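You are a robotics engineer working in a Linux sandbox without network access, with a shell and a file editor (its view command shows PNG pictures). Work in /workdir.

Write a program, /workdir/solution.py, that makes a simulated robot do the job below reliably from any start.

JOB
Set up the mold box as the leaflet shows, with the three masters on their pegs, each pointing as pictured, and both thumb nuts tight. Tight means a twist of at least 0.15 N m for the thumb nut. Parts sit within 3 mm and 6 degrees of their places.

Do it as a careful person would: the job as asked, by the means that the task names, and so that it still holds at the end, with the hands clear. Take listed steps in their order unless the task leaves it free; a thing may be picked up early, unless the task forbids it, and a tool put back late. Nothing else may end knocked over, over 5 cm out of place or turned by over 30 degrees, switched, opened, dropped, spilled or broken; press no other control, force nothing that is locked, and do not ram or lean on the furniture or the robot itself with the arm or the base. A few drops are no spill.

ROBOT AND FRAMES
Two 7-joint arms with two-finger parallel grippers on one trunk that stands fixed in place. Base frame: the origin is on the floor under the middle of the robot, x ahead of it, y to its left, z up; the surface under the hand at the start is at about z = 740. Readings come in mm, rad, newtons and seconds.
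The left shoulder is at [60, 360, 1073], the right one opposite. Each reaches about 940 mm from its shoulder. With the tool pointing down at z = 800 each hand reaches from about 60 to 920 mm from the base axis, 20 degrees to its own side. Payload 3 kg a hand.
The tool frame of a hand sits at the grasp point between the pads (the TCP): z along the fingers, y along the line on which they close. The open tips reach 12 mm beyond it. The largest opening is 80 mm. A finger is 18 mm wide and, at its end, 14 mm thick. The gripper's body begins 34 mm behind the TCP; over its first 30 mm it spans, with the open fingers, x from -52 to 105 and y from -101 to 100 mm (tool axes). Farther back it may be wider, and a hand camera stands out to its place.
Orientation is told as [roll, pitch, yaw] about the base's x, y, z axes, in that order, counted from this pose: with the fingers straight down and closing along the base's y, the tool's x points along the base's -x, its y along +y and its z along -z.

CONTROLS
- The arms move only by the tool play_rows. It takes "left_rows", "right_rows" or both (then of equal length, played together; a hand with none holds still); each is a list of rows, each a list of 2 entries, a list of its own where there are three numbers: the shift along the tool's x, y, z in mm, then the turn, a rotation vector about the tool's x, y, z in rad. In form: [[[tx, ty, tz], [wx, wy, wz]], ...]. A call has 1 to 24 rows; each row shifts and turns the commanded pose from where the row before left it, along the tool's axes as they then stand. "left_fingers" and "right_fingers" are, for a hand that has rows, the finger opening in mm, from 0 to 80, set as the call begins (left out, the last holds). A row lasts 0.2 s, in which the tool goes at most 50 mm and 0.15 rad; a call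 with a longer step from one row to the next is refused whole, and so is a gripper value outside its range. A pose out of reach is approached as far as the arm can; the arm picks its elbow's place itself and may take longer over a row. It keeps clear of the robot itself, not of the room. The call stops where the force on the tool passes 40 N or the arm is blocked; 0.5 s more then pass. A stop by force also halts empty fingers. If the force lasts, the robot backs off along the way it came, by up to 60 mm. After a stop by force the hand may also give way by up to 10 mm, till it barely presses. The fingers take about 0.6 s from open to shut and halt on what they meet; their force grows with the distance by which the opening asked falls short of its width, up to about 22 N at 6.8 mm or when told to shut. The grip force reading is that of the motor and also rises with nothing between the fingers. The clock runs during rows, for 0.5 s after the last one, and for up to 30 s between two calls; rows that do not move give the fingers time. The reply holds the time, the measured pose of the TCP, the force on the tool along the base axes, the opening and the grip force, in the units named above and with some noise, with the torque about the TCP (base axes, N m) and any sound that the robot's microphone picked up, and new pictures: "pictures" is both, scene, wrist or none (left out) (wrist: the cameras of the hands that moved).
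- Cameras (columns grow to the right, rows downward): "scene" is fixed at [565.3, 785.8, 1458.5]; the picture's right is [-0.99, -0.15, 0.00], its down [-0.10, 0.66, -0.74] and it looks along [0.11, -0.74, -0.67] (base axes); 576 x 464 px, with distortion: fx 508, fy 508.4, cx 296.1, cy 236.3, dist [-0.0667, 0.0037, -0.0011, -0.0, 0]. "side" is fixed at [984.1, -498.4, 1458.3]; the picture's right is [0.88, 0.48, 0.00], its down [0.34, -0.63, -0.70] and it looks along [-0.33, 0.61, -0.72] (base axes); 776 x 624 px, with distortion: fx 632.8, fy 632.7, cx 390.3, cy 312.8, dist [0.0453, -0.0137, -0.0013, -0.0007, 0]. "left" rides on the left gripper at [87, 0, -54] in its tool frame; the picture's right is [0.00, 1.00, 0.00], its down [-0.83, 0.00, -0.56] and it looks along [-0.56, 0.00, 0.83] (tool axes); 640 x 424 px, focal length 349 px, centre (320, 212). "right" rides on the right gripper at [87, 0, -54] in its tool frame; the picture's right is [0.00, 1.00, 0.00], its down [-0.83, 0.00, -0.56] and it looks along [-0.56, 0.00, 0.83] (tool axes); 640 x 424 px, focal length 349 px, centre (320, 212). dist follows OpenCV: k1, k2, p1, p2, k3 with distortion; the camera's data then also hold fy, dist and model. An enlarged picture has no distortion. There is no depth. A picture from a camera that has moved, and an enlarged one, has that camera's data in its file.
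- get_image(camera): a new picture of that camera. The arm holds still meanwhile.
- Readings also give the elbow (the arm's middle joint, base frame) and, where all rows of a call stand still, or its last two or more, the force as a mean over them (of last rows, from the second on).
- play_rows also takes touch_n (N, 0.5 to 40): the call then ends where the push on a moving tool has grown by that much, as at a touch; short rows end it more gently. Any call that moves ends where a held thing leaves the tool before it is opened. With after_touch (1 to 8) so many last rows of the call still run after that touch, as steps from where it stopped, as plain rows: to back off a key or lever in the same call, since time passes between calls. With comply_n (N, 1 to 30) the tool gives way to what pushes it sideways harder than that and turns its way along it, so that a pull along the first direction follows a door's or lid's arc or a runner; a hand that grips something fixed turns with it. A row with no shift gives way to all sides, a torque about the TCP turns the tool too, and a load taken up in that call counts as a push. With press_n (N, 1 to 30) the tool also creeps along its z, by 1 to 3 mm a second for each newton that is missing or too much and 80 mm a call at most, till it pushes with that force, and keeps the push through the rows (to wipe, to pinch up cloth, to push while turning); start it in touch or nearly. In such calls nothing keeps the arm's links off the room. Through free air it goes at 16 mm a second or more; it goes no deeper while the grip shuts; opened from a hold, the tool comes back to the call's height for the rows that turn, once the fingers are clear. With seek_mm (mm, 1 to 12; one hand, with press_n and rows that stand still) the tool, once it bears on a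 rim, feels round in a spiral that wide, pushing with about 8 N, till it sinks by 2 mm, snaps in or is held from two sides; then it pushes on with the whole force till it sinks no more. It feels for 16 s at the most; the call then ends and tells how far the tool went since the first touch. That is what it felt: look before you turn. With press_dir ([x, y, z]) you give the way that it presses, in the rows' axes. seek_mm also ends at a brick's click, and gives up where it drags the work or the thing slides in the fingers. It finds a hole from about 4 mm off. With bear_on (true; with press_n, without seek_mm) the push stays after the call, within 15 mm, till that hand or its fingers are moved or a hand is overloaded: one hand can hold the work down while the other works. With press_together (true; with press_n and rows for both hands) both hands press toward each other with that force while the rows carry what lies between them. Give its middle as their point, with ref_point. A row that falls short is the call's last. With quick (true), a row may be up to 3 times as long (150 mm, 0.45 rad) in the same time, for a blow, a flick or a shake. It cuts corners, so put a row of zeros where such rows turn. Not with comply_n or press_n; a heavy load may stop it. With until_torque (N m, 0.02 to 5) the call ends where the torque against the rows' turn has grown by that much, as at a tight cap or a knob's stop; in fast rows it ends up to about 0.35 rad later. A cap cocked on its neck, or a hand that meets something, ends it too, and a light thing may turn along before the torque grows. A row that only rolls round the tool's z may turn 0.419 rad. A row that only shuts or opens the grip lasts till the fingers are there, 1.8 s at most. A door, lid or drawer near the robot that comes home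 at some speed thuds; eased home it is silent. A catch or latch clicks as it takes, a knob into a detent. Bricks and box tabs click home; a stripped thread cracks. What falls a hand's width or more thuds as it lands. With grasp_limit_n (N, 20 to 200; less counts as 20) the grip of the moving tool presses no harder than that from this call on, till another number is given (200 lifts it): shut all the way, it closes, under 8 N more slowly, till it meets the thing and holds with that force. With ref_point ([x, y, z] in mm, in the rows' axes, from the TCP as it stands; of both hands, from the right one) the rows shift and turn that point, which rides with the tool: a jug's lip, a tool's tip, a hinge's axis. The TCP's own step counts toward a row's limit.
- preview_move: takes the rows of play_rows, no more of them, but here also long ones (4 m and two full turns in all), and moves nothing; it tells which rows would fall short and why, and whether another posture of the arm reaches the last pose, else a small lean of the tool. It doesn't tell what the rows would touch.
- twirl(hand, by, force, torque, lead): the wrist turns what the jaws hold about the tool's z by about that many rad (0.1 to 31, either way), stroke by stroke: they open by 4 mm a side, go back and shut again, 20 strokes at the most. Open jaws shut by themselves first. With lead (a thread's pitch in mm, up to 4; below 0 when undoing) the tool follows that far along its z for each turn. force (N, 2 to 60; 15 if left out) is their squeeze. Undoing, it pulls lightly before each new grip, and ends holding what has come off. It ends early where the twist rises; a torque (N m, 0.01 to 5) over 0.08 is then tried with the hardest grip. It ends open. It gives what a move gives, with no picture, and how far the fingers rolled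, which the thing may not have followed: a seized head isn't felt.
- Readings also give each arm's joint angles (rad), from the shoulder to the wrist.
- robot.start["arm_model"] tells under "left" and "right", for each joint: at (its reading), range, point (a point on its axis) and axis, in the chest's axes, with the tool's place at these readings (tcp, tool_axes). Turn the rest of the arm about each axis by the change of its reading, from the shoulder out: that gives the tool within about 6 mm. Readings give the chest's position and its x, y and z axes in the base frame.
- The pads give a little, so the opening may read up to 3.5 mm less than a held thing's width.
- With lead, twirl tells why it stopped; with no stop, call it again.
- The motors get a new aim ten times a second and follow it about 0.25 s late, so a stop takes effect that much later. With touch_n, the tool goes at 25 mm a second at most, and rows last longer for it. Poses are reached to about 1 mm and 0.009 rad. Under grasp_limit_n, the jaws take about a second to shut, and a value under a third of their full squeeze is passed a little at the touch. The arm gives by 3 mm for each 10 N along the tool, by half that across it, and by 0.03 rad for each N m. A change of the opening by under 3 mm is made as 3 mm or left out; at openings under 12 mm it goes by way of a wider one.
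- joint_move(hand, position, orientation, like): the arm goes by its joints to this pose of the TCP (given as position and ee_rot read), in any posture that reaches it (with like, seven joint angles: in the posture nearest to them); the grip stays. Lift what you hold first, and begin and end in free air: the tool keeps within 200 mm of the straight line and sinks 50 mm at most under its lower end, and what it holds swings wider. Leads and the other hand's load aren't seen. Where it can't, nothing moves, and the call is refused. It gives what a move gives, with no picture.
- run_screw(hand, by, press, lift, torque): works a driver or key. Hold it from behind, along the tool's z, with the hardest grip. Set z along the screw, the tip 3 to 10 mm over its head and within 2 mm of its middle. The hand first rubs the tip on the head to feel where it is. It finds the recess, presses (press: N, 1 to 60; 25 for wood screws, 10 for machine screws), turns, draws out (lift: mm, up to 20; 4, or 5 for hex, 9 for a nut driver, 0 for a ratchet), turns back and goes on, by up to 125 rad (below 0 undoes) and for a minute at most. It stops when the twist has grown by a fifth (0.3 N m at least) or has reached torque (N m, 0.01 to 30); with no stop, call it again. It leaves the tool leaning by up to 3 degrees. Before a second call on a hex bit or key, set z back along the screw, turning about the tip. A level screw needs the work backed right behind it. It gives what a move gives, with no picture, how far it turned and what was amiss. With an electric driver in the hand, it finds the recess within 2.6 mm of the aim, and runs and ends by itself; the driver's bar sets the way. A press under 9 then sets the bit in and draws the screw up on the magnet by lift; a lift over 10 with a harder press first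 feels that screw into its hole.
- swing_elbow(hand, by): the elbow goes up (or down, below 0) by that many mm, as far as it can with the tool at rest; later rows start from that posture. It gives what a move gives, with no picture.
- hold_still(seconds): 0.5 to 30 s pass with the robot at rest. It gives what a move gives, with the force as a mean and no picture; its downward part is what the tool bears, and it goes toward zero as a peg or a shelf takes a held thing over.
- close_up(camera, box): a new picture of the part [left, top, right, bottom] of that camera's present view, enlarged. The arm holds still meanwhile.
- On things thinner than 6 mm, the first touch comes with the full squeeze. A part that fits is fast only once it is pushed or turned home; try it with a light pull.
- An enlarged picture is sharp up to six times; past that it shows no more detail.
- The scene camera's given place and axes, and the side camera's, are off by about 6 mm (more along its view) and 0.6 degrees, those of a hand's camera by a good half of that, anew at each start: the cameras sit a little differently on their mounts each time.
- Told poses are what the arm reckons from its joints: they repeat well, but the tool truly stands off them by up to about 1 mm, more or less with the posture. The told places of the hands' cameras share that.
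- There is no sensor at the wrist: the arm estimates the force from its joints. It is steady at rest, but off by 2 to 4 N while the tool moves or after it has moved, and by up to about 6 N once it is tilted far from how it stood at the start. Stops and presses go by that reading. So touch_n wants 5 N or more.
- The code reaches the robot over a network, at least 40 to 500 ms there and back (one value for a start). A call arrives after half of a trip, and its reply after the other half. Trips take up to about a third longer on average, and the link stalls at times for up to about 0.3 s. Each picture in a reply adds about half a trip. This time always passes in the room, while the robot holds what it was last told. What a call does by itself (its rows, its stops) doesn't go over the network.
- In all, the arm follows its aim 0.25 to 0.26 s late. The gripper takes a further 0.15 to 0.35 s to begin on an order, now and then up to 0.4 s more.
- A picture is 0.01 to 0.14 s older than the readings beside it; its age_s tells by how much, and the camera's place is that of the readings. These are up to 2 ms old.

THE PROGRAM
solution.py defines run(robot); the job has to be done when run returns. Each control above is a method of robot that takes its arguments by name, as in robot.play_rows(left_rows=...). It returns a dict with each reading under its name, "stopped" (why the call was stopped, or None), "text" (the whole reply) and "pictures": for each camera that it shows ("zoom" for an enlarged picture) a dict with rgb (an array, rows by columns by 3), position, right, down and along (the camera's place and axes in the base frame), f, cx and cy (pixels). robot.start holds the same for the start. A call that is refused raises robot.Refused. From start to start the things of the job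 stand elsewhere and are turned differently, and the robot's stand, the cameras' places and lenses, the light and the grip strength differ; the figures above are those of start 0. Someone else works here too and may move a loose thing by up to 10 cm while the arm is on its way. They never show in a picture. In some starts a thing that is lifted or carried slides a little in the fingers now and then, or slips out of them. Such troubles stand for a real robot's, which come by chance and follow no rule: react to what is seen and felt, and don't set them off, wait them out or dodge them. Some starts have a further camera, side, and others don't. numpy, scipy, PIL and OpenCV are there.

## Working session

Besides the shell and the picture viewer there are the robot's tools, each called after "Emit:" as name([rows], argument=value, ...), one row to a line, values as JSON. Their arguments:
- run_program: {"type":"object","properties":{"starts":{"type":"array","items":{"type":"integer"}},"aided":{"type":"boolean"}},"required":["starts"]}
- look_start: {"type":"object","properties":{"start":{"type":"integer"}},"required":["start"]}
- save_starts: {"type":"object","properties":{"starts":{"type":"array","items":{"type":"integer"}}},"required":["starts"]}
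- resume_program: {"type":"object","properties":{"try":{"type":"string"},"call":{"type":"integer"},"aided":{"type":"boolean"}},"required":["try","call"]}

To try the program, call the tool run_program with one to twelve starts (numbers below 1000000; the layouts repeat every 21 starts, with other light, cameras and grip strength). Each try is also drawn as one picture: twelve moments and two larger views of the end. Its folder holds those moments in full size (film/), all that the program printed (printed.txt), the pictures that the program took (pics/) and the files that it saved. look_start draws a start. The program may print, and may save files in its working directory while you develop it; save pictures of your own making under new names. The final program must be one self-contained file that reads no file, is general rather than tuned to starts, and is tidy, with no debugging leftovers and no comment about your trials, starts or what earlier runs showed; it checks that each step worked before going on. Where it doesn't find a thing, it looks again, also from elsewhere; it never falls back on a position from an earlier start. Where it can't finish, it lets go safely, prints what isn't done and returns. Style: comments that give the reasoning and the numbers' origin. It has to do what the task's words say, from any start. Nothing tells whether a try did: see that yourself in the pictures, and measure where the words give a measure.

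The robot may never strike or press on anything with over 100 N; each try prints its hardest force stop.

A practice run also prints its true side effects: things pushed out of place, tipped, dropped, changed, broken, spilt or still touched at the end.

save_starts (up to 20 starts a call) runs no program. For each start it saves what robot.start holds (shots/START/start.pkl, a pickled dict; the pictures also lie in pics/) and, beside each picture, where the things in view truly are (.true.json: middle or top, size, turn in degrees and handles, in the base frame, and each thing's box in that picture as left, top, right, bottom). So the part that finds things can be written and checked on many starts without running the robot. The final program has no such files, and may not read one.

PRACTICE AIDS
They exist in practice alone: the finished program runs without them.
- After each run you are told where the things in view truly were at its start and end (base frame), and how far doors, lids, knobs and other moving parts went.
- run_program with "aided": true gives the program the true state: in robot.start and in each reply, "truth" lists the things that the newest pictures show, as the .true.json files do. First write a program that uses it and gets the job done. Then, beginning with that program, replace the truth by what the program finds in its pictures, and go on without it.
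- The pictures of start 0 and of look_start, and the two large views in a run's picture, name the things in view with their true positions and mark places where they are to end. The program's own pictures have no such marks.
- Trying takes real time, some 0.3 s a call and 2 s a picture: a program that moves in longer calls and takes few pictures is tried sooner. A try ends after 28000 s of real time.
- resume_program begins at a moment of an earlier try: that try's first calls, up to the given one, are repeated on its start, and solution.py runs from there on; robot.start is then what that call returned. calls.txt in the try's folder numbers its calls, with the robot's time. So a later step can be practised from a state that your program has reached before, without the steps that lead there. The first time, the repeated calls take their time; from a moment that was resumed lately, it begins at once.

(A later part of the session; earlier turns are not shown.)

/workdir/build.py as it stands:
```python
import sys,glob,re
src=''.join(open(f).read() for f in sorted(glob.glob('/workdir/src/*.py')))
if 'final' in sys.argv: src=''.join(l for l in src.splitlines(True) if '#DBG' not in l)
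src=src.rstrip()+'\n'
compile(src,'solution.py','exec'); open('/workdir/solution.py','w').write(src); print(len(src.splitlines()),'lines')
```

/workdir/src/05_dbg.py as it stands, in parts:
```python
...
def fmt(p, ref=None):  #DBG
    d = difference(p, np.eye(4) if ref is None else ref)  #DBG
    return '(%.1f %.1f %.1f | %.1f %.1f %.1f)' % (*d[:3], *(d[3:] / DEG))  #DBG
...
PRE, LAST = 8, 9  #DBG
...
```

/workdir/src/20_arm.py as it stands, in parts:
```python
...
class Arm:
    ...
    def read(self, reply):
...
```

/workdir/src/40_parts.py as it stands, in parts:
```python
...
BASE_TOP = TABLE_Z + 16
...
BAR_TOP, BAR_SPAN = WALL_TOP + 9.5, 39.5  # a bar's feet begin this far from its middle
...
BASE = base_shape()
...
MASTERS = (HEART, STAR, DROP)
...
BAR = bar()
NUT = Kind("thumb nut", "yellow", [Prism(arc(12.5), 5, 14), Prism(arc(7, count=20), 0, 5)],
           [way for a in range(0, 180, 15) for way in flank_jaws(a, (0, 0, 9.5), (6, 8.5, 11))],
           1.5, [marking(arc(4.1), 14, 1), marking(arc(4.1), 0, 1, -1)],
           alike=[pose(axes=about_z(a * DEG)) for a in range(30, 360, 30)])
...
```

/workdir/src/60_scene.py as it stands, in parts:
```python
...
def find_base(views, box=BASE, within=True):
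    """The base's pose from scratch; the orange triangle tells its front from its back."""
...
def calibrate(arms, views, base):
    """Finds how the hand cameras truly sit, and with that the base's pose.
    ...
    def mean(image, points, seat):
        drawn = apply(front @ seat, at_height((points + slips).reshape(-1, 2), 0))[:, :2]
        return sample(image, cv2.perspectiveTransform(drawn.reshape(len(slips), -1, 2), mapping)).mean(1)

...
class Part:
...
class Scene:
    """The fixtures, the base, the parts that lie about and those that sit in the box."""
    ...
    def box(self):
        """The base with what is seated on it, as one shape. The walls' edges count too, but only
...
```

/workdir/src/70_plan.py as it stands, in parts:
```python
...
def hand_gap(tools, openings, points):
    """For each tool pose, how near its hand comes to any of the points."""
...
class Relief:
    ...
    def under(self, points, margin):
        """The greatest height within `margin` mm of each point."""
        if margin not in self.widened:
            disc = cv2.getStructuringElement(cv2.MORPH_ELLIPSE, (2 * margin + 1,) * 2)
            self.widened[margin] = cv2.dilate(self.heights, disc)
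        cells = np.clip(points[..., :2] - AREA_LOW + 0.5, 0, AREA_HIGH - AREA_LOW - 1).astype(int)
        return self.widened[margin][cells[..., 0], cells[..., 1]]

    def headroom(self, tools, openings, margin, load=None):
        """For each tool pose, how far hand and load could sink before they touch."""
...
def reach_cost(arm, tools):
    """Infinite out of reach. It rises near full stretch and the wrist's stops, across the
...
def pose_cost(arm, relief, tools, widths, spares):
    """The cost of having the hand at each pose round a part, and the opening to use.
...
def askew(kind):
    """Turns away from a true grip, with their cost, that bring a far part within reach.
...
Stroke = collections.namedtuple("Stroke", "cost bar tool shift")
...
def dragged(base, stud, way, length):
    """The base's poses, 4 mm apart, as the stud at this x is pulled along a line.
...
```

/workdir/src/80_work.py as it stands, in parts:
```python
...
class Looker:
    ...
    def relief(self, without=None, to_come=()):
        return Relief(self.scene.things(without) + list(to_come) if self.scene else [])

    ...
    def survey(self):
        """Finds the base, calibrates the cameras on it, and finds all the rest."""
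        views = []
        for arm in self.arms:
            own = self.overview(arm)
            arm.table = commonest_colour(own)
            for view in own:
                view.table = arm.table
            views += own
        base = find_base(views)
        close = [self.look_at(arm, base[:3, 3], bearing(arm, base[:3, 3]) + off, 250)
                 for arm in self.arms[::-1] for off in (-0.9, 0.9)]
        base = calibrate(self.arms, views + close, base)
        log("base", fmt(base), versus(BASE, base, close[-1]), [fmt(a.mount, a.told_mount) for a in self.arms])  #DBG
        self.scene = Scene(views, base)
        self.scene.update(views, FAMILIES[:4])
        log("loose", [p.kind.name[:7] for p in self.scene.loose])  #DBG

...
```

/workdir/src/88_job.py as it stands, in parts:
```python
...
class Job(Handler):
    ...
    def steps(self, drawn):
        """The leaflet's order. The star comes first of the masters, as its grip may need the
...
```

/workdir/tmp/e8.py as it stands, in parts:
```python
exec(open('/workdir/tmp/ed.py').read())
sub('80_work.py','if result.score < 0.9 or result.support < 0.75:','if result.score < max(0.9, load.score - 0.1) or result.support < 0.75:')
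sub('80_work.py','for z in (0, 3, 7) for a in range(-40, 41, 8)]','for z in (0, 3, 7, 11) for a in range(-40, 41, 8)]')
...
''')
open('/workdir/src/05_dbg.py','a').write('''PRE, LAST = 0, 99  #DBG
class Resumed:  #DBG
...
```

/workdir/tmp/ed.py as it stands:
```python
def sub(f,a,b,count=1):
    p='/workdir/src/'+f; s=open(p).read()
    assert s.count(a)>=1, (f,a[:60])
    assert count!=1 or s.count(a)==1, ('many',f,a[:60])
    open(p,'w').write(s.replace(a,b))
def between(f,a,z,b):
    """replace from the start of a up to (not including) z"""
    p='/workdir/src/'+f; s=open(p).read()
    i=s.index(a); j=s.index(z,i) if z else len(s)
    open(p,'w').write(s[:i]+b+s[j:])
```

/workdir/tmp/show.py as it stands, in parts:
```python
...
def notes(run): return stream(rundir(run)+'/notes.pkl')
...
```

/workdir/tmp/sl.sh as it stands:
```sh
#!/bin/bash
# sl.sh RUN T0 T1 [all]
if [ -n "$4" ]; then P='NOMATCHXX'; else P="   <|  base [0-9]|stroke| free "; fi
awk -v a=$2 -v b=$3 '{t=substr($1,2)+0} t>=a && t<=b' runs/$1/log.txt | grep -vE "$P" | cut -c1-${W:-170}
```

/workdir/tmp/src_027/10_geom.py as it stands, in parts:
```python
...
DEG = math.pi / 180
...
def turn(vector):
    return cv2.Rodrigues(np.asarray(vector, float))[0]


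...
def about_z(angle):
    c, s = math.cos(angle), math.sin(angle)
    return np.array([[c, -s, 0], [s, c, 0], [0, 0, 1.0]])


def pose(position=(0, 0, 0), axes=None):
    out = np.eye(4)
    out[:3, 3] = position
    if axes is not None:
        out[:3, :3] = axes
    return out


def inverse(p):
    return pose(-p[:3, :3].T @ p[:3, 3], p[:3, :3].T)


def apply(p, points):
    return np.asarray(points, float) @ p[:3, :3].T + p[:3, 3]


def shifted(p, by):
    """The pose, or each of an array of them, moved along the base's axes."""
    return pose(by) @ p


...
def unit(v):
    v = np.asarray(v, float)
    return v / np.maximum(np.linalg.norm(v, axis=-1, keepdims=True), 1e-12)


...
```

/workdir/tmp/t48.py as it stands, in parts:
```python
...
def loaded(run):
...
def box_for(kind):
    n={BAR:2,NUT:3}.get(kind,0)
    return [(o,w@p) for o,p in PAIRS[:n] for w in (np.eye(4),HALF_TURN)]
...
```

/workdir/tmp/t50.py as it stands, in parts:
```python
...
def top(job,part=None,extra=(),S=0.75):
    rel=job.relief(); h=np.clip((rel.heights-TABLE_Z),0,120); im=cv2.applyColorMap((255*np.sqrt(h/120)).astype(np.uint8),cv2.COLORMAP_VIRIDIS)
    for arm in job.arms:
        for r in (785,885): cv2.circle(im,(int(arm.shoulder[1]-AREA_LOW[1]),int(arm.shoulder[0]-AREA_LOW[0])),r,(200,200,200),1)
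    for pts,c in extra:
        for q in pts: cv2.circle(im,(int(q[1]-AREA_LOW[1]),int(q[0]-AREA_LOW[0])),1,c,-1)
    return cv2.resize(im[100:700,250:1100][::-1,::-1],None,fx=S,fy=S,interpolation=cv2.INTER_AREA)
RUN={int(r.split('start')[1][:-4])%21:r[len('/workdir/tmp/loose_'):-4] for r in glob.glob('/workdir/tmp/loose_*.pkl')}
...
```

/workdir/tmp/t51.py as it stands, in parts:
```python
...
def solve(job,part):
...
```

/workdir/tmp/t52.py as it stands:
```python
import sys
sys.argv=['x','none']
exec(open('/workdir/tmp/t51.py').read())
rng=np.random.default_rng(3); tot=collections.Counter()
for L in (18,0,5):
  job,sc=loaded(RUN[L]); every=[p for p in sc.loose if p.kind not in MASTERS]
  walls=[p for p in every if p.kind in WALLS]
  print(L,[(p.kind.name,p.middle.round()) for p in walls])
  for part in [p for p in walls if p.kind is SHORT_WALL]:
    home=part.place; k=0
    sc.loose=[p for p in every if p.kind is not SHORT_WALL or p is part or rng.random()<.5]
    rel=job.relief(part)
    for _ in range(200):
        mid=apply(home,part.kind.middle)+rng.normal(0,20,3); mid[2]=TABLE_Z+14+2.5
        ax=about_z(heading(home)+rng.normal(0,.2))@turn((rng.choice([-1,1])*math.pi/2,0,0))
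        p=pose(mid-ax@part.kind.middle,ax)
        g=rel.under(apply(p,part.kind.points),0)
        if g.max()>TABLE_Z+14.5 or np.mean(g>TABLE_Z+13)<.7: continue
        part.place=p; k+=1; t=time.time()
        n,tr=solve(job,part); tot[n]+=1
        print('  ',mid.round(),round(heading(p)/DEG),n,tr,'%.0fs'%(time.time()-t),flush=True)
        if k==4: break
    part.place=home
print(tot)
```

```bash
cd /workdir && W=170 tmp/sl.sh 033_start202 800 2900 | grep -v "   at " | grep -vE "patch .* 0\.[0-4][0-9] 0\." | head -70
```

```text
[840] base (651.7 21.2 756.0 | -0.0 0.0 82.7)  ['(-0.2 -1.5 -5.4 | 0.0 -0.0 0.0)', '(-1.9 -2.0 -2.3 | 0.0 -0.0 0.0)']
[840]   patch heart [731.  26. 752.] 0.64 0.24 ('(723.6 31.9 758.1 | 7.5 4.0 -9.4)', np.float32(0.75737965))
[840]   patch drop [668.  38. 752.] 0.60 0.28 ('(658.3 31.7 763.1 | -17.8 57.3 169.1)', np.float32(0.72161174))
[840]   patch thumb nut [548. -52. 752.] 0.71 0.56 ('(548.9 -52.0 740.0 | 0.0 0.0 -136.6)', np.float32(0.75272197))
[840]   patch star [698.  32. 752.] 0.62 0.48 ('(689.8 34.7 756.1 | -0.0 -0.0 -116.9)', np.float32(0.58652216))
[840]   patch thumb nut [ 719. -204.  752.] 0.74 0.65 ('(717.2 -203.5 747.8 | -0.0 -0.0 68.8)', np.float32(0.8385412))
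[840]   patch clamp bar [ 906. -331.  752.] 1.00 0.93 ('(912.0 -334.3 744.9 | -0.0 -0.0 90.2)', np.float32(0.97765636))
[840]   patch clamp bar [763.   2. 751.] 0.50 0.32 ('(767.1 -27.3 788.5 | -85.3 69.5 43.4)', np.float32(0.78208566))
[840] loose ['short w', 'long wa', 'short w', 'long wa', 'heart', 'drop', 'thumb n', 'star', 'thumb n', 'clamp b']
[871]    unwind left [ 0.293 -0.778 -0.379  2.717 -0.283  1.182  0.129]
[877] drawn {'heart': '(-34.0 0.0 0.0 | 0.0 0.0 180.0)', 'star': '(0.0 0.0 0.0 | 0.0 0.0 0.0)', 'drop': '(34.0 0.0 0.0 | 0.0 0.0 0.0)'}
[877] preset [('thumb nut', array([549., -52., 747.])), ('thumb nut', array([ 717., -203.,  755.])), ('clamp bar', array([ 912., -334.,  747.]))]
[877] STEP clamp bar (-75.0 0.0 40.0 | -0.0 -0.0 -90.0)
[877]  grasp clamp bar right cost 11.2 grip (-4.9 0.0 15.7 | -0.0 -24.0 -0.0) open 78
[882]   locate clamp bar [14, 15] 1.00 0.94/279 (908.6 -331.9 744.7 | -0.0 0.0 89.8) 
[890]   wider 0.58 -> 0.82
[890]   load 16 0.82 0.00/34 (5.7 0.1 -0.0 | -0.1 -0.4 0.2) w 19.1 
[891]   lifted [ 0.5 -0.5 -2.5] [0.07 0.17 0.01]
[892]  aside clamp bar cost 2.6 (546.0 -150.0 744.5 | 0.0 0.0 80.0)
[897]    elbow right [-0.152  1.29   0.262  0.883  0.253  0.654 -1.08 ]
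[910]  grasp clamp bar right cost 1.0 grip (0.0 0.0 13.8 | 0.0 0.0 -0.0) open 40
[912]    elbow right [-0.051  0.407  0.419  2.347  1.079  0.332 -2.096]
[918]   locate clamp bar [17, 18] 0.89 0.93/277 (547.1 -149.4 745.6 | -0.0 -0.0 -100.3) 
[926]   load 19 0.83 0.72/88 (0.6 0.1 -0.3 | 0.0 -0.1 -0.0) w 19.1 
[927]   lifted [-0.2  0.1 -3.3] [-0.43  0.06  0.06]
[932]   load 20 0.88 0.80/87 (-0.3 -0.1 -0.2 | -0.2 0.5 0.1) w 19.1 
[932]   base wider 0.28 -> 0.35
[932] TROUBLE the base is not where it was 
[946]   base again (15.0 -41.6 0.0 | -0.0 -0.0 89.4)
[946]   base wider 0.83 -> 0.83
[946]  aside clamp bar cost 3.9 (566.0 -150.0 744.5 | 0.0 0.0 0.0)
[972]  grasp clamp bar right cost 2.2 grip (-2.5 0.0 16.5 | -0.0 -12.0 -0.0) open 40
[980]   locate clamp bar [24, 25] 0.99 0.94/277 (566.6 -149.4 744.9 | 0.0 -0.0 -0.2) 
[986]   load 26 0.91 0.87/113 (-0.6 -0.0 0.2 | -0.0 -0.5 -0.1) w 19.5 
[988]   lifted [ 0.3  0.  -2.4] [-0.29  0.14 -0.05]
[993]   load 27 0.87 0.83/113 (-0.1 0.0 -0.1 | -0.1 0.2 0.0) w 19.5 
[994]   load 28 0.83 0.84/113 (-0.0 0.0 0.0 | 0.0 -0.0 0.0) w 19.5 
[996]   hover (-0.7 -0.3 0.1 | -0.3 0.1 -0.1)
[999]   down 8 14.4 [-0.7  1.1  0.4]
[1000]   down 14 14.4 [-0.8  2.   0.9]
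[1005]   sought 14.3 [ 1.3  2.2 -1.8]
[1007]   down 14 14.2 [ 0.5  0.6 -0.9]
[1008]   it doesn't go in
[1011]   load 29 0.87 0.77/113 (-0.1 -0.0 -0.0 | -0.1 0.1 -0.0) w 19.5 
[1012]   load 30 0.85 0.78/113 (-0.0 -0.0 0.0 | -0.1 -0.0 0.0) w 19.5 
[1013]   hover (0.3 -0.2 -0.4 | 0.0 0.4 0.4)
[1016]   down 8 14.6 [0.2 1.5 0.8]
[1017]   down 14 14.5 [-1.3 -0.4 -0.7]
[1022]   sought 14.5 [1.2 1.2 0.7]
[1024]   down 14 14.3 [-0.6  1.1  0.4]
[1025]   it doesn't go in
[1028]   load 31 0.88 0.80/113 (-0.0 -0.0 0.0 | 0.0 0.1 -0.0) w 19.5 
[1029]   load 32 0.87 0.78/113 (-0.0 -0.0 0.0 | -0.0 -0.0 -0.0) w 19.5 
[1030]   hover (-0.3 -0.1 -0.5 | -0.2 0.1 0.1)
[1033]   down 8 14.2 [-0.1  0.7 -0.7]
[1035]   down 14 14.2 [-1.2  1.  -0.8]
[1041]   sought 14.4 [-1.1  1.   0.9]
[1042]   down 14 14.4 [-0.6  0.7 -0.4]
[1043]   it doesn't go in
[1045] TROUBLE the clamp bar doesn't go in 
[1045]  put back clamp bar
[1068]   patch clamp bar [ 565. -152.  752.] 1.00 0.90 ('(565.3 -151.7 746.1 | 0.0 0.0 22.6)', np.float32(0.9480074))
[1068]   patch clamp bar [691. -27. 752.] 0.75 0.11 ('(737.6 -23.2 751.2 | 164.0 -36.8 2.4)', np.float32(0.57174146))
[1068]   patch clamp bar [763. 176. 752.] 0.88 0.82 ('(768.2 17.6 797.5 | -1.6 0.1 80.7)', np.float32(0.9306687))
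[1068]   patch clamp bar [767.  57. 752.] 0.89 0.82 ('(767.6 17.3 797.9 | -1.4 0.2 80.6)', np.float32(0.9312993))
[1068]   patch clamp bar [809. 174. 752.] 0.69 0.65 ('(755.0 13.6 805.1 | -2.6 2.7 76.8)', np.float32(0.70951414))
[1068]   patch clamp bar [844.  82. 752.] 0.89 0.82 ('(767.8 17.5 797.7 | -1.0 0.3 80.7)', np.float32(0.9323177))
[1068]   patch clamp bar [714. -16. 780.] 0.70 0.21 ('(687.6 -17.8 754.4 | 48.8 -6.3 -9.4)', np.float32(0.46540344))
[1068]   patch clamp bar [730.  30. 778.] 0.59 0.41 ('(748.9 2.5 807.5 | 33.9 -38.0 144.6)', np.float32(0.6801728))
[1068]  grasp clamp bar right cost 2.0 grip (-2.5 0.0 16.5 | -0.0 -12.0 -0.0) open 40
```

```bash
cd /workdir && ls -d runs/*start134; for r in runs/*start134; do tail -2 $r/calls.txt; tail -4 $r/printed.txt; grep -E "TROUBLE|STEP|patch thumb|aside|hand over" $r/log.txt | tail -32 | cut -c1-150 | head -24; python - <<EOF
import sys
sys.argv=['x']; __name__='x'
exec(open('/workdir/tmp/show.py').read())
print(fmt([d for d in notes('${r#runs/}') if d['tag']=='base'][-1]['place']))
EOF
done
```

```text
runs/026_start134
566 1030.2 s play_rows
567 1030.5 s get_image
Trying again: the thumb nut can't be gripped where it lies
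Trying again: the thumb nut can't be gripped where it lies
Trying again: the thumb nut can't be gripped where it lies
Not done, as the thumb nut can't be gripped where it lies. Still to fit: thumb nut.
[290] STEP short wall (56.0 0.0 -8.0 | 0.0 0.0 90.0)
[349] STEP short wall (-56.0 0.0 -8.0 | -0.0 -0.0 -90.0)
[366] TROUBLE the short wall slipped out of the fingers 
[418] STEP long wall (0.0 36.0 -8.0 | 0.0 0.0 0.0)
[461] STEP long wall (-0.0 -36.0 -8.0 | 0.0 0.0 180.0)
[510] STEP clamp bar (75.0 0.0 40.0 | 0.0 0.0 90.0)
[558] STEP clamp bar (-75.0 0.0 40.0 | -0.0 -0.0 -90.0)
[608] STEP thumb nut (75.0 0.0 49.5 | 0.0 0.0 0.0)
[818] STEP thumb nut (-75.0 0.0 49.5 | 0.0 0.0 180.0)
[842] TROUBLE the thumb nut slipped out of the fingers 
[851]   patch thumb nut [871.  31. 752.] 0.89 0.60 ('(876.5 26.8 753.4 | -158.1 -86.0 -0.0)', np.float32(0.8150813))
[851] TROUBLE the thumb nut can't be gripped where it lies 
[864]   patch thumb nut [871.  30. 752.] 0.90 0.65 ('(876.2 26.6 753.4 | -135.2 118.9 0.0)', np.float32(0.8634432))
[864] TROUBLE the thumb nut can't be gripped where it lies 
[891]   patch thumb nut [869.  26. 752.] 0.91 0.54 ('(876.4 27.3 754.0 | -27.1 178.0 -0.0)', np.float32(0.733007))
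[891] TROUBLE the thumb nut can't be gripped where it lies 
[906]   patch thumb nut [871.  31. 752.] 0.91 0.65 ('(876.3 26.9 753.5 | 24.2 178.4 0.0)', np.float32(0.86586285))
[906] TROUBLE the thumb nut can't be gripped where it lies 
[920]   patch thumb nut [871.  31. 752.] 0.90 0.64 ('(876.2 26.9 753.5 | -173.5 -47.9 -0.0)', np.float32(0.8619613))
[920] TROUBLE the thumb nut can't be gripped where it lies 
[932]   patch thumb nut [871.  31. 752.] 0.92 0.64 ('(876.0 27.1 753.6 | -148.0 102.5 0.0)', np.float32(0.85604644))
[932] TROUBLE the thumb nut can't be gripped where it lies 
[958]   patch thumb nut [868.  27. 752.] 0.82 0.62 ('(879.5 25.7 738.6 | -19.8 -14.8 52.2)', np.float32(0.59923667))
[958] TROUBLE the thumb nut can't be gripped where it lies 
(629.3 127.5 755.5 | -0.2 -0.1 -37.8)
```

```bash
cd /workdir && cat > tmp/e9.py <<'EOF'
exec(open('/workdir/tmp/ed.py').read())
sub('80_work.py','''        base = find_base(views)
''','''        base = find_base(views)
        if HINT: base = pose((*HINT[:2], BASE_TOP), about_z(HINT[2] * DEG)); bare = BASE; globals()['BASE'] = built(base)  #DBG
''')
sub('80_work.py','''        base = calibrate(self.arms, views + close, base)
''','''        base = calibrate(self.arms, views + close, base)
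        if HINT: globals()['BASE'] = bare  #DBG
''')
open('/workdir/src/05_dbg.py','a').write('''HINT = None  #DBG
def built(base):  #DBG
    job = Job.__new__(Job); job.scene = sc = Scene.__new__(Scene); sc.base = base  #DBG
    sc.seated = job.steps({k: np.eye(4) for k in MASTERS})[3:PRE]  #DBG
    return sc.box()  #DBG
''')
EOF
python tmp/e9.py; sed -i 's/^PRE, LAST = .*/PRE, LAST = 10, 99  #DBG/; s/^HINT = .*/HINT = (629.3, 127.5, -37.8)  #DBG/' src/05_dbg.py; python build.py
```

```text
2694 lines
```

Emit:
resume_program(try="026_start134", call=567)

```text
start 134: the program ran to its end; ended at 1209 s after 84 calls; force stops 0; side effects: none; picture: runs/034_start134/film.png
truly, at the start (base frame, mm): mold base middle [633.0, 127.0, 779.0], turned -38.0 degrees; heart master middle [884.0, -133.0, 748.0], turned -169.0 degrees; star master middle [626.0, -82.0, 756.0], turned 123.0 degrees; drop master middle [474.0, 54.0, 748.0], turned 115.0 degrees; short wall middle [624.0, 390.0, 769.0], turned -90.0 degrees; long wall middle [678.0, 390.0, 769.0], turned -90.0 degrees; clamp bar middle [564.0, -199.0, 747.0], turned -121.0 degrees; short wall middle [732.0, 390.0, 769.0], turned -90.0 degrees; long wall middle [786.0, 390.0, 769.0], turned -90.0 degrees; clamp bar middle [670.0, -175.0, 751.0], turned -118.0 degrees; thumb nut middle [680.0, -86.0, 755.0], turned -87.0 degrees; thumb nut middle [833.0, 51.0, 747.0], turned -114.0 degrees
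truly, at the end (base frame, mm): mold base middle [630.0, 126.0, 779.0], turned -38.0 degrees; heart master middle [604.0, 148.0, 764.0], turned -38.0 degrees; star master middle [631.0, 128.0, 764.0], turned -38.0 degrees; drop master middle [659.0, 108.0, 764.0], turned -39.0 degrees; short wall middle [674.0, 92.0, 772.0], turned -128.0 degrees; long wall middle [652.0, 155.0, 772.0], turned -38.0 degrees; clamp bar middle [689.0, 80.0, 799.0], turned 52.0 degrees; short wall middle [586.0, 161.0, 772.0], turned -128.0 degrees; long wall middle [608.0, 98.0, 772.0], turned -38.0 degrees; clamp bar middle [571.0, 172.0, 799.0], turned -129.0 degrees; thumb nut middle [689.0, 80.0, 813.0], turned -25.0 degrees; thumb nut middle [875.0, 26.0, 747.0], turned -121.0 degrees
Trying again: the thumb nut can't be gripped where it lies
Trying again: the thumb nut lies beyond reach
Trying again: the thumb nut can't be gripped where it lies
Trying again: the thumb nut can't be gripped where it lies
Trying again: the thumb nut lies beyond reach
Trying again: the thumb nut can't be gripped where it lies
Trying again: the thumb nut lies beyond reach
Trying again: the thumb nut can't be gripped where it lies
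Trying again: the thumb nut lies beyond reach
Trying again: the thumb nut can't be gripped where it lies
Trying again: the thumb nut lies beyond reach
Trying again: the thumb nut can't be gripped where it lies
Not done, as the thumb nut can't be gripped where it lies. Still to fit: thumb nut.
```

```bash
cd /workdir && W=170 tmp/sl.sh 034_start134 800 2900 | grep -v "   at " | grep -vE "patch .* 0\.[0-4][0-9] 0\." | head -70
```

```text
[1072] base (630.0 127.2 756.0 | 0.0 0.0 -37.7)  ['(5.7 -1.1 0.6 | 0.1 -0.2 0.0)', '(-0.6 1.5 6.8 | 0.4 0.0 -0.2)']
[1072]   patch heart [611. 153. 752.] 0.79 0.58 ('(603.3 148.1 756.3 | -0.7 -1.6 141.9)', np.float32(0.65281725))
[1072]   patch drop [662. 107. 752.] 0.95 0.87 ('(657.6 107.2 756.1 | -0.4 -1.6 -37.6)', np.float32(0.9842263))
[1072]   patch star [634. 128. 752.] 0.82 0.61 ('(630.1 127.7 756.3 | -0.9 -0.5 105.1)', np.float32(0.7315572))
[1072]   patch thumb nut [868.  27. 752.] 0.94 0.58 ('(876.1 27.9 754.1 | 130.4 -124.1 0.0)', np.float32(0.7037778))
[1072]   patch thumb nut [687.  84. 826.] 0.93 0.79 ('(689.7 81.6 805.8 | -2.7 -2.8 108.3)', np.float32(0.8899935))
[1072]   patch clamp bar [577. 170. 768.] 0.78 0.68 ('(571.2 173.1 795.9 | 0.4 -1.5 -129.1)', np.float32(0.8933262))
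[1072]   patch clamp bar [621. 158. 773.] 0.50 0.25 ('(638.3 149.2 749.8 | -1.1 -4.2 142.3)', np.float32(0.7168897))
[1072] loose ['short w', 'long wa', 'short w', 'long wa', 'heart', 'drop', 'star', 'thumb n', 'thumb n', 'clamp b']
[1093] drawn {'heart': '(-34.0 0.0 0.0 | 0.0 0.0 180.0)', 'star': '(0.0 0.0 0.0 | 0.0 0.0 0.0)', 'drop': '(34.0 0.0 0.0 | 0.0 0.0 0.0)'}
[1093] preset [('thumb nut', array([876.,  28., 747.]))]
[1093] STEP thumb nut (-75.0 0.0 49.5 | 0.0 0.0 180.0)
[1093]  rough
[1093] TROUBLE the thumb nut can't be gripped where it lies 
[1104]   patch thumb nut [871.  31. 752.] 0.91 0.63 ('(876.3 27.2 753.2 | -89.6 156.1 0.0)', np.float32(0.8383558))
[1104]  rough
[1104] TROUBLE the thumb nut lies beyond reach 
[1104]  rough
[1104] TROUBLE the thumb nut can't be gripped where it lies 
[1122]    unwind left [ 0.216 -0.759 -0.316  2.724 -0.23   1.162  0.072]
[1132]   patch thumb nut [868.  27. 752.] 0.92 0.58 ('(876.2 27.8 754.0 | 178.5 -23.3 0.0)', np.float32(0.72499377))
[1132]  rough
[1132] TROUBLE the thumb nut can't be gripped where it lies 
[1147]   patch thumb nut [871.  31. 752.] 0.90 0.64 ('(876.3 27.3 753.1 | -148.5 101.7 -0.0)', np.float32(0.8428113))
[1147]  rough
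[1147] TROUBLE the thumb nut lies beyond reach 
[1147]  rough
[1147] TROUBLE the thumb nut can't be gripped where it lies 
[1164]   patch thumb nut [871.  31. 752.] 0.90 0.65 ('(876.3 27.4 753.0 | -80.8 160.9 0.0)', np.float32(0.85375446))
[1164]  rough
[1164] TROUBLE the thumb nut lies beyond reach 
[1164]  rough
[1164] TROUBLE the thumb nut can't be gripped where it lies 
[1180]   patch thumb nut [871.  31. 752.] 0.90 0.65 ('(876.0 27.5 753.3 | 76.3 163.0 0.0)', np.float32(0.8429004))
[1180]  rough
[1180] TROUBLE the thumb nut lies beyond reach 
[1180]  rough
[1180] TROUBLE the thumb nut can't be gripped where it lies 
[1197]   patch thumb nut [871.  31. 752.] 0.92 0.63 ('(876.2 27.3 753.0 | -25.5 178.2 0.0)', np.float32(0.8387274))
[1197]  rough
[1197] TROUBLE the thumb nut lies beyond reach 
[1197]  rough
[1197] TROUBLE the thumb nut can't be gripped where it lies 
[1197] GAVE UP the thumb nut can't be gripped where it lies
[1206]    unwind left [ 0.639 -0.929 -0.67   2.705 -0.539  1.285  0.36 ]
```

```bash
cd /workdir && cat > tmp/t55.py <<'EOF'
import sys
sys.argv=['x','none']
exec(open('/workdir/tmp/t51.py').read())
job,sc=loaded(RUN[134%21]); sc.seated=box_for(NUT); sc.base=pose((630,127,756),about_z(-37.7*DEG))
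part=Part(NUT,pose((876,27,753.5),turn((math.pi,0,0)))); sc.loose=[part]
print(fmt(sc.leaflet),fmt(sc.board), apply(inverse(sc.leaflet),part.middle))
cv2.imwrite('/workdir/tmp/m1.png',top(job,extra=[(apply(part.place,part.kind.points),(0,0,255))],S=1.2))
print(solve(job,part))
EOF
export OMP_NUM_THREADS=1; python tmp/t55.py
```

```text
(883.8 151.1 740.0 | 0.0 -0.0 -85.6) (705.4 -80.7 740.0 | 0.0 0.0 -0.0) [123.153 -17.29    6.5  ]
(9, '')
```

View /workdir/tmp/m1.png

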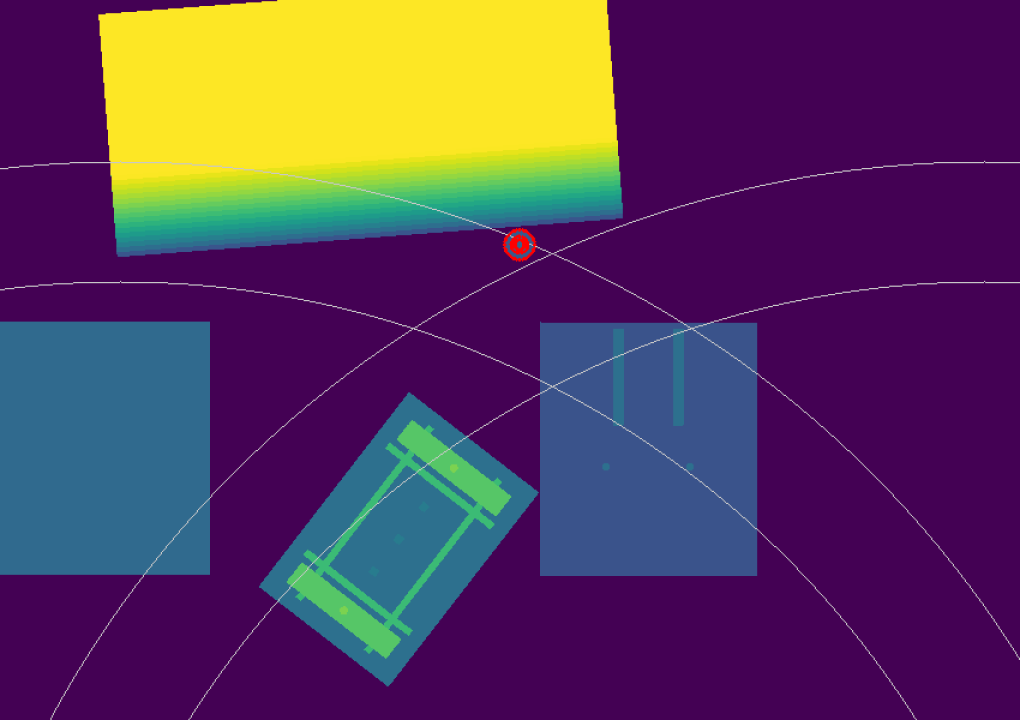

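```bash
cd /workdir && cat > tmp/e10.py <<'EOF'
exec(open('/workdir/tmp/ed.py').read())
between('70_plan.py','Stroke = collections','def dragged(','''Stroke = collections.namedtuple("Stroke", "cost bar tool shift")


def rake_starts(part):
    """Yields poses of a clamp bar from which its end can move the part, each with a heading and a cost.

    Its end lies on the part with its foot hooked 4 mm behind it. Less surely, it stands 4 mm
    beside the part and just clear of the ground; that serves where nothing can get behind it."""
    points = apply(part.place, part.kind.points) - part.middle
    for angle, pitch in ((angle, pitch) for angle in np.arange(-110, 111, 10) * DEG for pitch in (6, 18)):
        ahead, aside, up = (points @ about_z(angle)).T
        rear = ahead.max(initial=0, where=(np.abs(aside) < 10) & (up > up.max() - 3))
        axes = about_z(angle) @ turn((0, pitch * DEG, 0))
        for foot, way, cost in (((rear + 4, 0, max(up.max(), up.min() + 7)), 180, 0),
                                ((-3, aside.min() - 14, up.min() + 9), 90, 15),
                                ((-3, aside.max() + 14, up.min() + 9), -90, 15)):
            yield pose(part.middle + about_z(angle) @ foot - BAR_SPAN * axes[:, 0], axes), angle + way * DEG, cost


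def strokes(arm, relief, part, grips):
    """Ways to rake the part along with a clamp bar in one of these grips.
    Their cost tells how far off and hemmed in the part ends."""
    points, runs, found = apply(part.place, part.kind.points), np.arange(0, 181, 5), []
    floor = points[:, 2].min()
    for bar, way, cost in rake_starts(part):
        tools = np.concatenate([bar @ alike @ grips for alike in BAR.alike])
        costs = pose_cost(arm, relief, tools, np.full(len(tools), 20.0), (0,))[0]
        tool = tools[np.argmin(costs)]
        if not np.isfinite(costs.min()) or hand_gap(tool, 20, points)[0] < 2:
            continue
        # Friction keeps the part with the bar in a stroke that is 15 degrees askew.
        for off in (0, -15, 15):
            shifts = np.outer(runs, about_z(way + off * DEG)[:, 0])
            moved, swept = np.array([shifted(tool, shift) for shift in shifts]), points + shifts[:, None]
            room = relief.headroom(moved, 20, 2, apply(inverse(tool) @ bar, BAR.points[::3]))
            free = np.cumprod((relief.under(swept, 0).max(1) < floor + 1) & (room > 0)
                              & np.isfinite(reach_cost(arm, moved)))
            # Open fingers need 32 mm beside a part, though they can pass over what is 8 mm high.
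            # A hand that leans out also needs room in front of it.
            ends = part.middle + shifts
            front = ends - 60 * unit((ends - arm.shoulder) * (1, 1, 0))
            crowd = 3 * np.maximum(floor + 8, relief.under(swept, 32)).mean(1) + relief.under(front, 50)
            scores = (np.maximum(800, np.linalg.norm((ends - arm.shoulder)[:, :2], axis=1)) + crowd + runs / 10
                      + cost + 3 * costs.min() + abs(off) / 4 + np.where(free & (runs > 10), 0, np.inf))
            k = np.argmin(scores)
            found += [Stroke(scores[k], bar, tool, shifts[k])] * int(np.isfinite(scores[k]))
    return found


''')
EOF
python tmp/e10.py; python build.py; export OMP_NUM_THREADS=1 OPENBLAS_NUM_THREADS=1; python tmp/t55.py;  (timeout 560 python tmp/t52.py > tmp/o1.txt & timeout 560 python tmp/t51.py cases > tmp/o2.txt; wait); grep -v ' 0  c' tmp/o1.txt; cat tmp/o2.txt
```

```text
2705 lines
(883.8 151.1 740.0 | 0.0 -0.0 -85.6) (705.4 -80.7 740.0 | 0.0 0.0 -0.0) [123.153 -17.29    6.5  ]
(1, '#0>(830,-143) c=10.4')
18 [('short wall', array([624., 240., 769.])), ('long wall', array([678., 240., 769.])), ('short wall', array([732., 240., 769.])), ('long wall', array([786., 240., 769.]))]
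   [629. 233. 756.] 82 1 #0>(631,237) c=9.0 13s
   [734. 253. 756.] 102 1 #0>(710,400) c=8.0 10s
   [747. 244. 756.] 88 1 #0>(770,414) c=8.0 12s
   [744. 251. 756.] 81 1 #0>(719,412) c=8.0 12s
   [737. 190. 756.] 96 1 #0>(745,368) c=8.0 11s
0 [('short wall', array([675., 341., 769.])), ('long wall', array([729., 341., 769.])), ('short wall', array([783., 341., 769.])), ('long wall', array([837., 341., 769.]))]
   [689. 364. 756.] 84 1 #0>(684,422) c=8.0 12s
   [682. 328. 756.] 81 1 #0>(636,389) c=9.0 11s
   [686. 316. 756.] 90 1 #0>(637,383) c=9.0 11s
   [787. 334. 756.] 87 1 #0>(810,505) c=8.0 10s
   [799. 325. 756.] 89 1 #0>(807,500) c=8.0 10s
   [787. 392. 756.] 107 1 #0>(743,499) c=8.0 11s
   [798. 344. 756.] 98 1 #0>(821,519) c=8.0 10s
5 [('short wall', array([724., 390., 769.])), ('long wall', array([778., 390., 769.])), ('short wall', array([832., 390., 769.])), ('long wall', array([886., 390., 769.]))]
   [724. 397. 756.] 92 1 #0>(688,398) c=9.4 12s
   [744. 434. 756.] 86 1 #0>(684,384) c=9.0 11s
   [847. 378. 756.] 90 1 #0>(807,549) c=9.0 8s
   [819. 411. 756.] 79 1 #0>(795,542) c=8.5 7s
   [818. 366. 756.] 102 1 #0>(854,522) c=8.9 7s
   [844. 423. 756.] 92 1 #0>(816,566) c=8.0 7s
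Counter({1: 18, 0: 6})
(9, 'art', 892, 20) (1, '#0>(861,194) c=3.5') 4.0s
(9, 'bar', 919, -51) (1, '#0>(903,-227) c=13.0') 5.9s
(0, 'art', 882, -14) (1, '#0>(857,-25) c=12.5') 4.1s
(0, 'nut', 868, 179) (1, '#0>(844,219) c=7.0') 5.9s
(0, 'nut', 859, 27) (1, '#0>(830,-22) c=15.5') 5.2s
(2, 'art', 909, -7) (1, '#0>(863,-177) c=9.6') 5.4s
(2, 'bar', 937, 129) (2, '>(930,155)#0>(884,326) c=6.4') 10.9s
(13, 'bar', 919, -187) (1, '#0>(873,-357) c=4.6') 9.6s
(15, 'nut', 887, 46) (1, '#0>(845,202) c=4.5') 6.6s
(16, 'rop', 879, -7) (1, '#0>(827,-50) c=10.6') 5.6s
(16, 'rop', 911, -2) (1, '#0>(824,-33) c=11.9') 5.5s
(5, 'rop', 948, -171) (1, '#0>(852,-307) c=4.5') 6.7s
(16, 'tar', 931, -88) (1, '#0>(837,-166) c=1.5') 3.0s
```

Emit:
resume_program(try="026_start134", call=567)

```text
start 134: the program ran to its end; ended at 1422 s after 178 calls; force stops 0; side effects: none; picture: runs/035_start134/film.png
truly, at the start (base frame, mm): mold base middle [633.0, 127.0, 779.0], turned -38.0 degrees; heart master middle [884.0, -133.0, 748.0], turned -169.0 degrees; star master middle [626.0, -82.0, 756.0], turned 123.0 degrees; drop master middle [474.0, 54.0, 748.0], turned 115.0 degrees; short wall middle [624.0, 390.0, 769.0], turned -90.0 degrees; long wall middle [678.0, 390.0, 769.0], turned -90.0 degrees; clamp bar middle [564.0, -199.0, 747.0], turned -121.0 degrees; short wall middle [732.0, 390.0, 769.0], turned -90.0 degrees; long wall middle [786.0, 390.0, 769.0], turned -90.0 degrees; clamp bar middle [670.0, -175.0, 751.0], turned -118.0 degrees; thumb nut middle [680.0, -86.0, 755.0], turned -87.0 degrees; thumb nut middle [833.0, 51.0, 747.0], turned -114.0 degrees
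truly, at the end (base frame, mm): mold base middle [630.0, 126.0, 779.0], turned -38.0 degrees; heart master middle [604.0, 148.0, 764.0], turned -38.0 degrees; star master middle [631.0, 128.0, 764.0], turned -38.0 degrees; drop master middle [659.0, 108.0, 764.0], turned -39.0 degrees; short wall middle [674.0, 92.0, 772.0], turned -128.0 degrees; long wall middle [652.0, 155.0, 772.0], turned -38.0 degrees; clamp bar middle [689.0, 80.0, 799.0], turned 52.0 degrees; short wall middle [586.0, 161.0, 772.0], turned -128.0 degrees; long wall middle [608.0, 98.0, 772.0], turned -38.0 degrees; clamp bar middle [571.0, 171.0, 799.0], turned 52.0 degrees; thumb nut middle [689.0, 80.0, 813.0], turned -25.0 degrees; thumb nut middle [867.0, 199.0, 747.0], turned -123.0 degrees
Trying again: the thumb nut can't be gripped where it lies
Trying again: the thumb nut can't be gripped where it lies
Trying again: the thumb nut lies beyond reach
Trying again: the thumb nut can't be gripped where it lies
Trying again: the thumb nut lies beyond reach
Trying again: the thumb nut can't be gripped where it lies
Trying again: the thumb nut lies beyond reach
Trying again: the thumb nut can't be gripped where it lies
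Trying again: the thumb nut can't be gripped where it lies
Trying again: the thumb nut lies beyond reach
Trying again: the thumb nut can't be gripped where it lies
Trying again: the thumb nut can't be gripped where it lies
Not done, as the thumb nut can't be gripped where it lies. Still to fit: thumb nut.
```

```bash
cd /workdir && W=170 tmp/sl.sh 035_start134 1090 2900 | grep -v "   at " | grep -vE "patch .* 0\.[0-4][0-9] 0\." | head -80
```

```text
[1095] drawn {'heart': '(-34.0 0.0 0.0 | 0.0 0.0 180.0)', 'star': '(0.0 0.0 0.0 | 0.0 0.0 0.0)', 'drop': '(34.0 0.0 0.0 | 0.0 0.0 0.0)'}
[1095] preset [('thumb nut', array([876.,  28., 747.]))]
[1095] STEP thumb nut (-75.0 0.0 49.5 | 0.0 0.0 180.0)
[1095]  rough
[1095] TROUBLE the thumb nut can't be gripped where it lies 
[1107]   patch thumb nut [871.  31. 752.] 0.90 0.70 ('(876.0 27.1 753.3 | -100.3 -149.5 -0.0)', np.float32(0.82572746))
[1107]  rough
[1107]  rake thumb nut [876.  27. 746.] (835.4 53.7 760.5 | 0.0 18.0 0.0) [ -45. -169.    0.]
[1107]  grasp clamp bar left cost 4.5 grip (-32.9 0.0 15.7 | -37.4 0.0 176.1) open 40
[1126]   locate clamp bar [17, 18] 0.87 0.92/265 (571.0 173.1 796.0 | 1.6 1.3 50.8) 
[1144]   load 19 0.99 0.64/82 (-0.1 0.2 0.0 | 2.6 0.3 -0.2) w 19.4 
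[1145]   lifted [-1.  -0.5  0. ] [-0.06  0.04 -0.15]
[1146]  sweep left (831.4 8.1 760.5 | 1.6 18.0 -9.9) [-16. 179.   0.]
[1159]   load 20 0.98 0.82/81 (-0.1 0.2 -0.3 | 0.0 -0.2 -0.0) w 19.1 
[1169]   swept [-16. 179.  -2.] [-1.7  0.3  3.2]
[1171]   load 23 0.99 0.82/81 (-0.2 0.4 1.0 | 0.2 1.2 -0.6) w 19.1 
[1171]  aside clamp bar cost 17.3 (500.0 30.0 744.5 | 0.0 0.0 40.0)
[1200]   patch thumb nut [862. 202. 752.] 0.79 0.52 ('(866.2 198.1 754.3 | 25.2 170.7 18.5)', np.float32(0.7574041))
[1215]    unwind left [ 0.237 -0.763 -0.325  2.719 -0.248  1.173  0.098]
[1226]  grasp clamp bar left cost 1.0 grip (0.0 0.0 13.8 | 0.0 0.0 -0.0) open 40
[1236]   locate clamp bar [35, 36] 0.98 0.91/274 (500.8 29.5 743.7 | 0.0 -0.0 40.2) 
[1244]   load 37 0.92 0.82/86 (-0.3 -0.0 0.8 | 0.3 0.2 0.0) w 19.4 
[1246]   lifted [-0.1  0.   0.7] [ 0.05  0.17 -0.04]
[1254]   load 38 0.94 0.67/86 (-0.3 0.0 0.3 | -0.1 0.2 -0.1) w 19.4 
[1256]   load 39 0.95 0.69/85 (-0.3 -0.0 0.1 | -0.5 0.4 -0.1) w 19.4 
[1257]   hover (-0.2 0.5 -0.2 | 0.0 0.1 0.2)
[1261]   down 8 1.1 [-2.9 -0.3  1.8]
[1262]   in (1.2 0.5 1.1 | -0.0 0.1 -0.2) [-2.8 -0.4  1.7]
[1268]    elbow left [-0.134  0.346  0.476  2.238 -0.251  0.611 -1.707]
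[1272]   confirm clamp bar 40 0.82 0.89/276 (0.8 0.5 0.0 | -2.2 0.1 -0.1) 
[1272]  rough
[1272]  grasp thumb nut left cost 9.2 grip (-0.7 5.3 -8.2 | 27.1 164.1 13.3) open 40
[1279]   locate thumb nut [42, 43] 0.96 0.70/140 (867.3 199.7 754.1 | 33.0 176.8 0.8) 
[1279]  rough
[1279] TROUBLE the thumb nut can't be gripped where it lies 
[1290]   patch thumb nut [863. 202. 752.] 0.84 0.57 ('(868.1 199.7 754.6 | -83.7 158.8 6.6)', np.float32(0.75285673))
[1290]  rough
[1290] TROUBLE the thumb nut lies beyond reach 
[1290]  rough
[1290] TROUBLE the thumb nut can't be gripped where it lies 
[1310]   patch thumb nut [862. 202. 752.] 0.91 0.65 ('(868.0 199.9 754.0 | -162.2 -73.9 -0.5)', np.float32(0.76117134))
[1310]  rough
[1310] TROUBLE the thumb nut lies beyond reach 
[1310]  rough
[1310] TROUBLE the thumb nut can't be gripped where it lies 
[1329]   patch thumb nut [862. 202. 752.] 0.84 0.58 ('(868.0 199.6 754.3 | -21.8 -177.5 -4.3)', np.float32(0.76976544))
[1329]  rough
[1329] TROUBLE the thumb nut lies beyond reach 
[1329]  rough
[1329] TROUBLE the thumb nut can't be gripped where it lies 
[1348]   patch thumb nut [863. 202. 752.] 0.82 0.52 ('(866.9 198.0 754.4 | -144.3 -93.0 -15.5)', np.float32(0.7522806))
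[1348]  rough
[1348]  rough
[1348]  grasp thumb nut left cost 9.2 grip (5.1 -1.0 -8.2 | 137.3 84.9 -9.3) open 40
[1360]   locate thumb nut [56, 57] 0.96 0.71/142 (867.3 199.7 754.2 | -150.1 -98.8 -0.6) 
[1360]  rough
[1360] TROUBLE the thumb nut can't be gripped where it lies 
[1371]   patch thumb nut [862. 201. 752.] 0.87 0.62 ('(867.8 199.6 754.7 | -176.0 -18.3 0.2)', np.float32(0.77723074))
[1371]  rough
[1371] TROUBLE the thumb nut lies beyond reach 
[1371]  rough
[1371] TROUBLE the thumb nut can't be gripped where it lies 
[1400]   patch thumb nut [858. 199. 752.] 0.84 0.50 ('(867.0 203.5 755.2 | 47.1 168.2 -21.4)', np.float32(0.57294965))
[1400]  rough
[1400]  grasp thumb nut left cost 8.3 grip (-3.0 -4.9 -8.0 | 35.2 146.3 -30.1) open 41
[1414]   locate thumb nut [69, 70] 0.94 0.59/138 (867.5 200.1 754.2 | 44.5 174.2 -0.7) 
[1414]  rough
[1414] TROUBLE the thumb nut can't be gripped where it lies 
[1414] GAVE UP the thumb nut can't be gripped where it lies
[1420]    unwind left [ 0.527 -0.862 -0.579  2.705 -0.452  1.246  0.283]
```

```bash
cd /workdir && export OMP_NUM_THREADS=1; python tmp/show.py 035_start134 f20 f22 f42 f43
```

```text
(no output)
```

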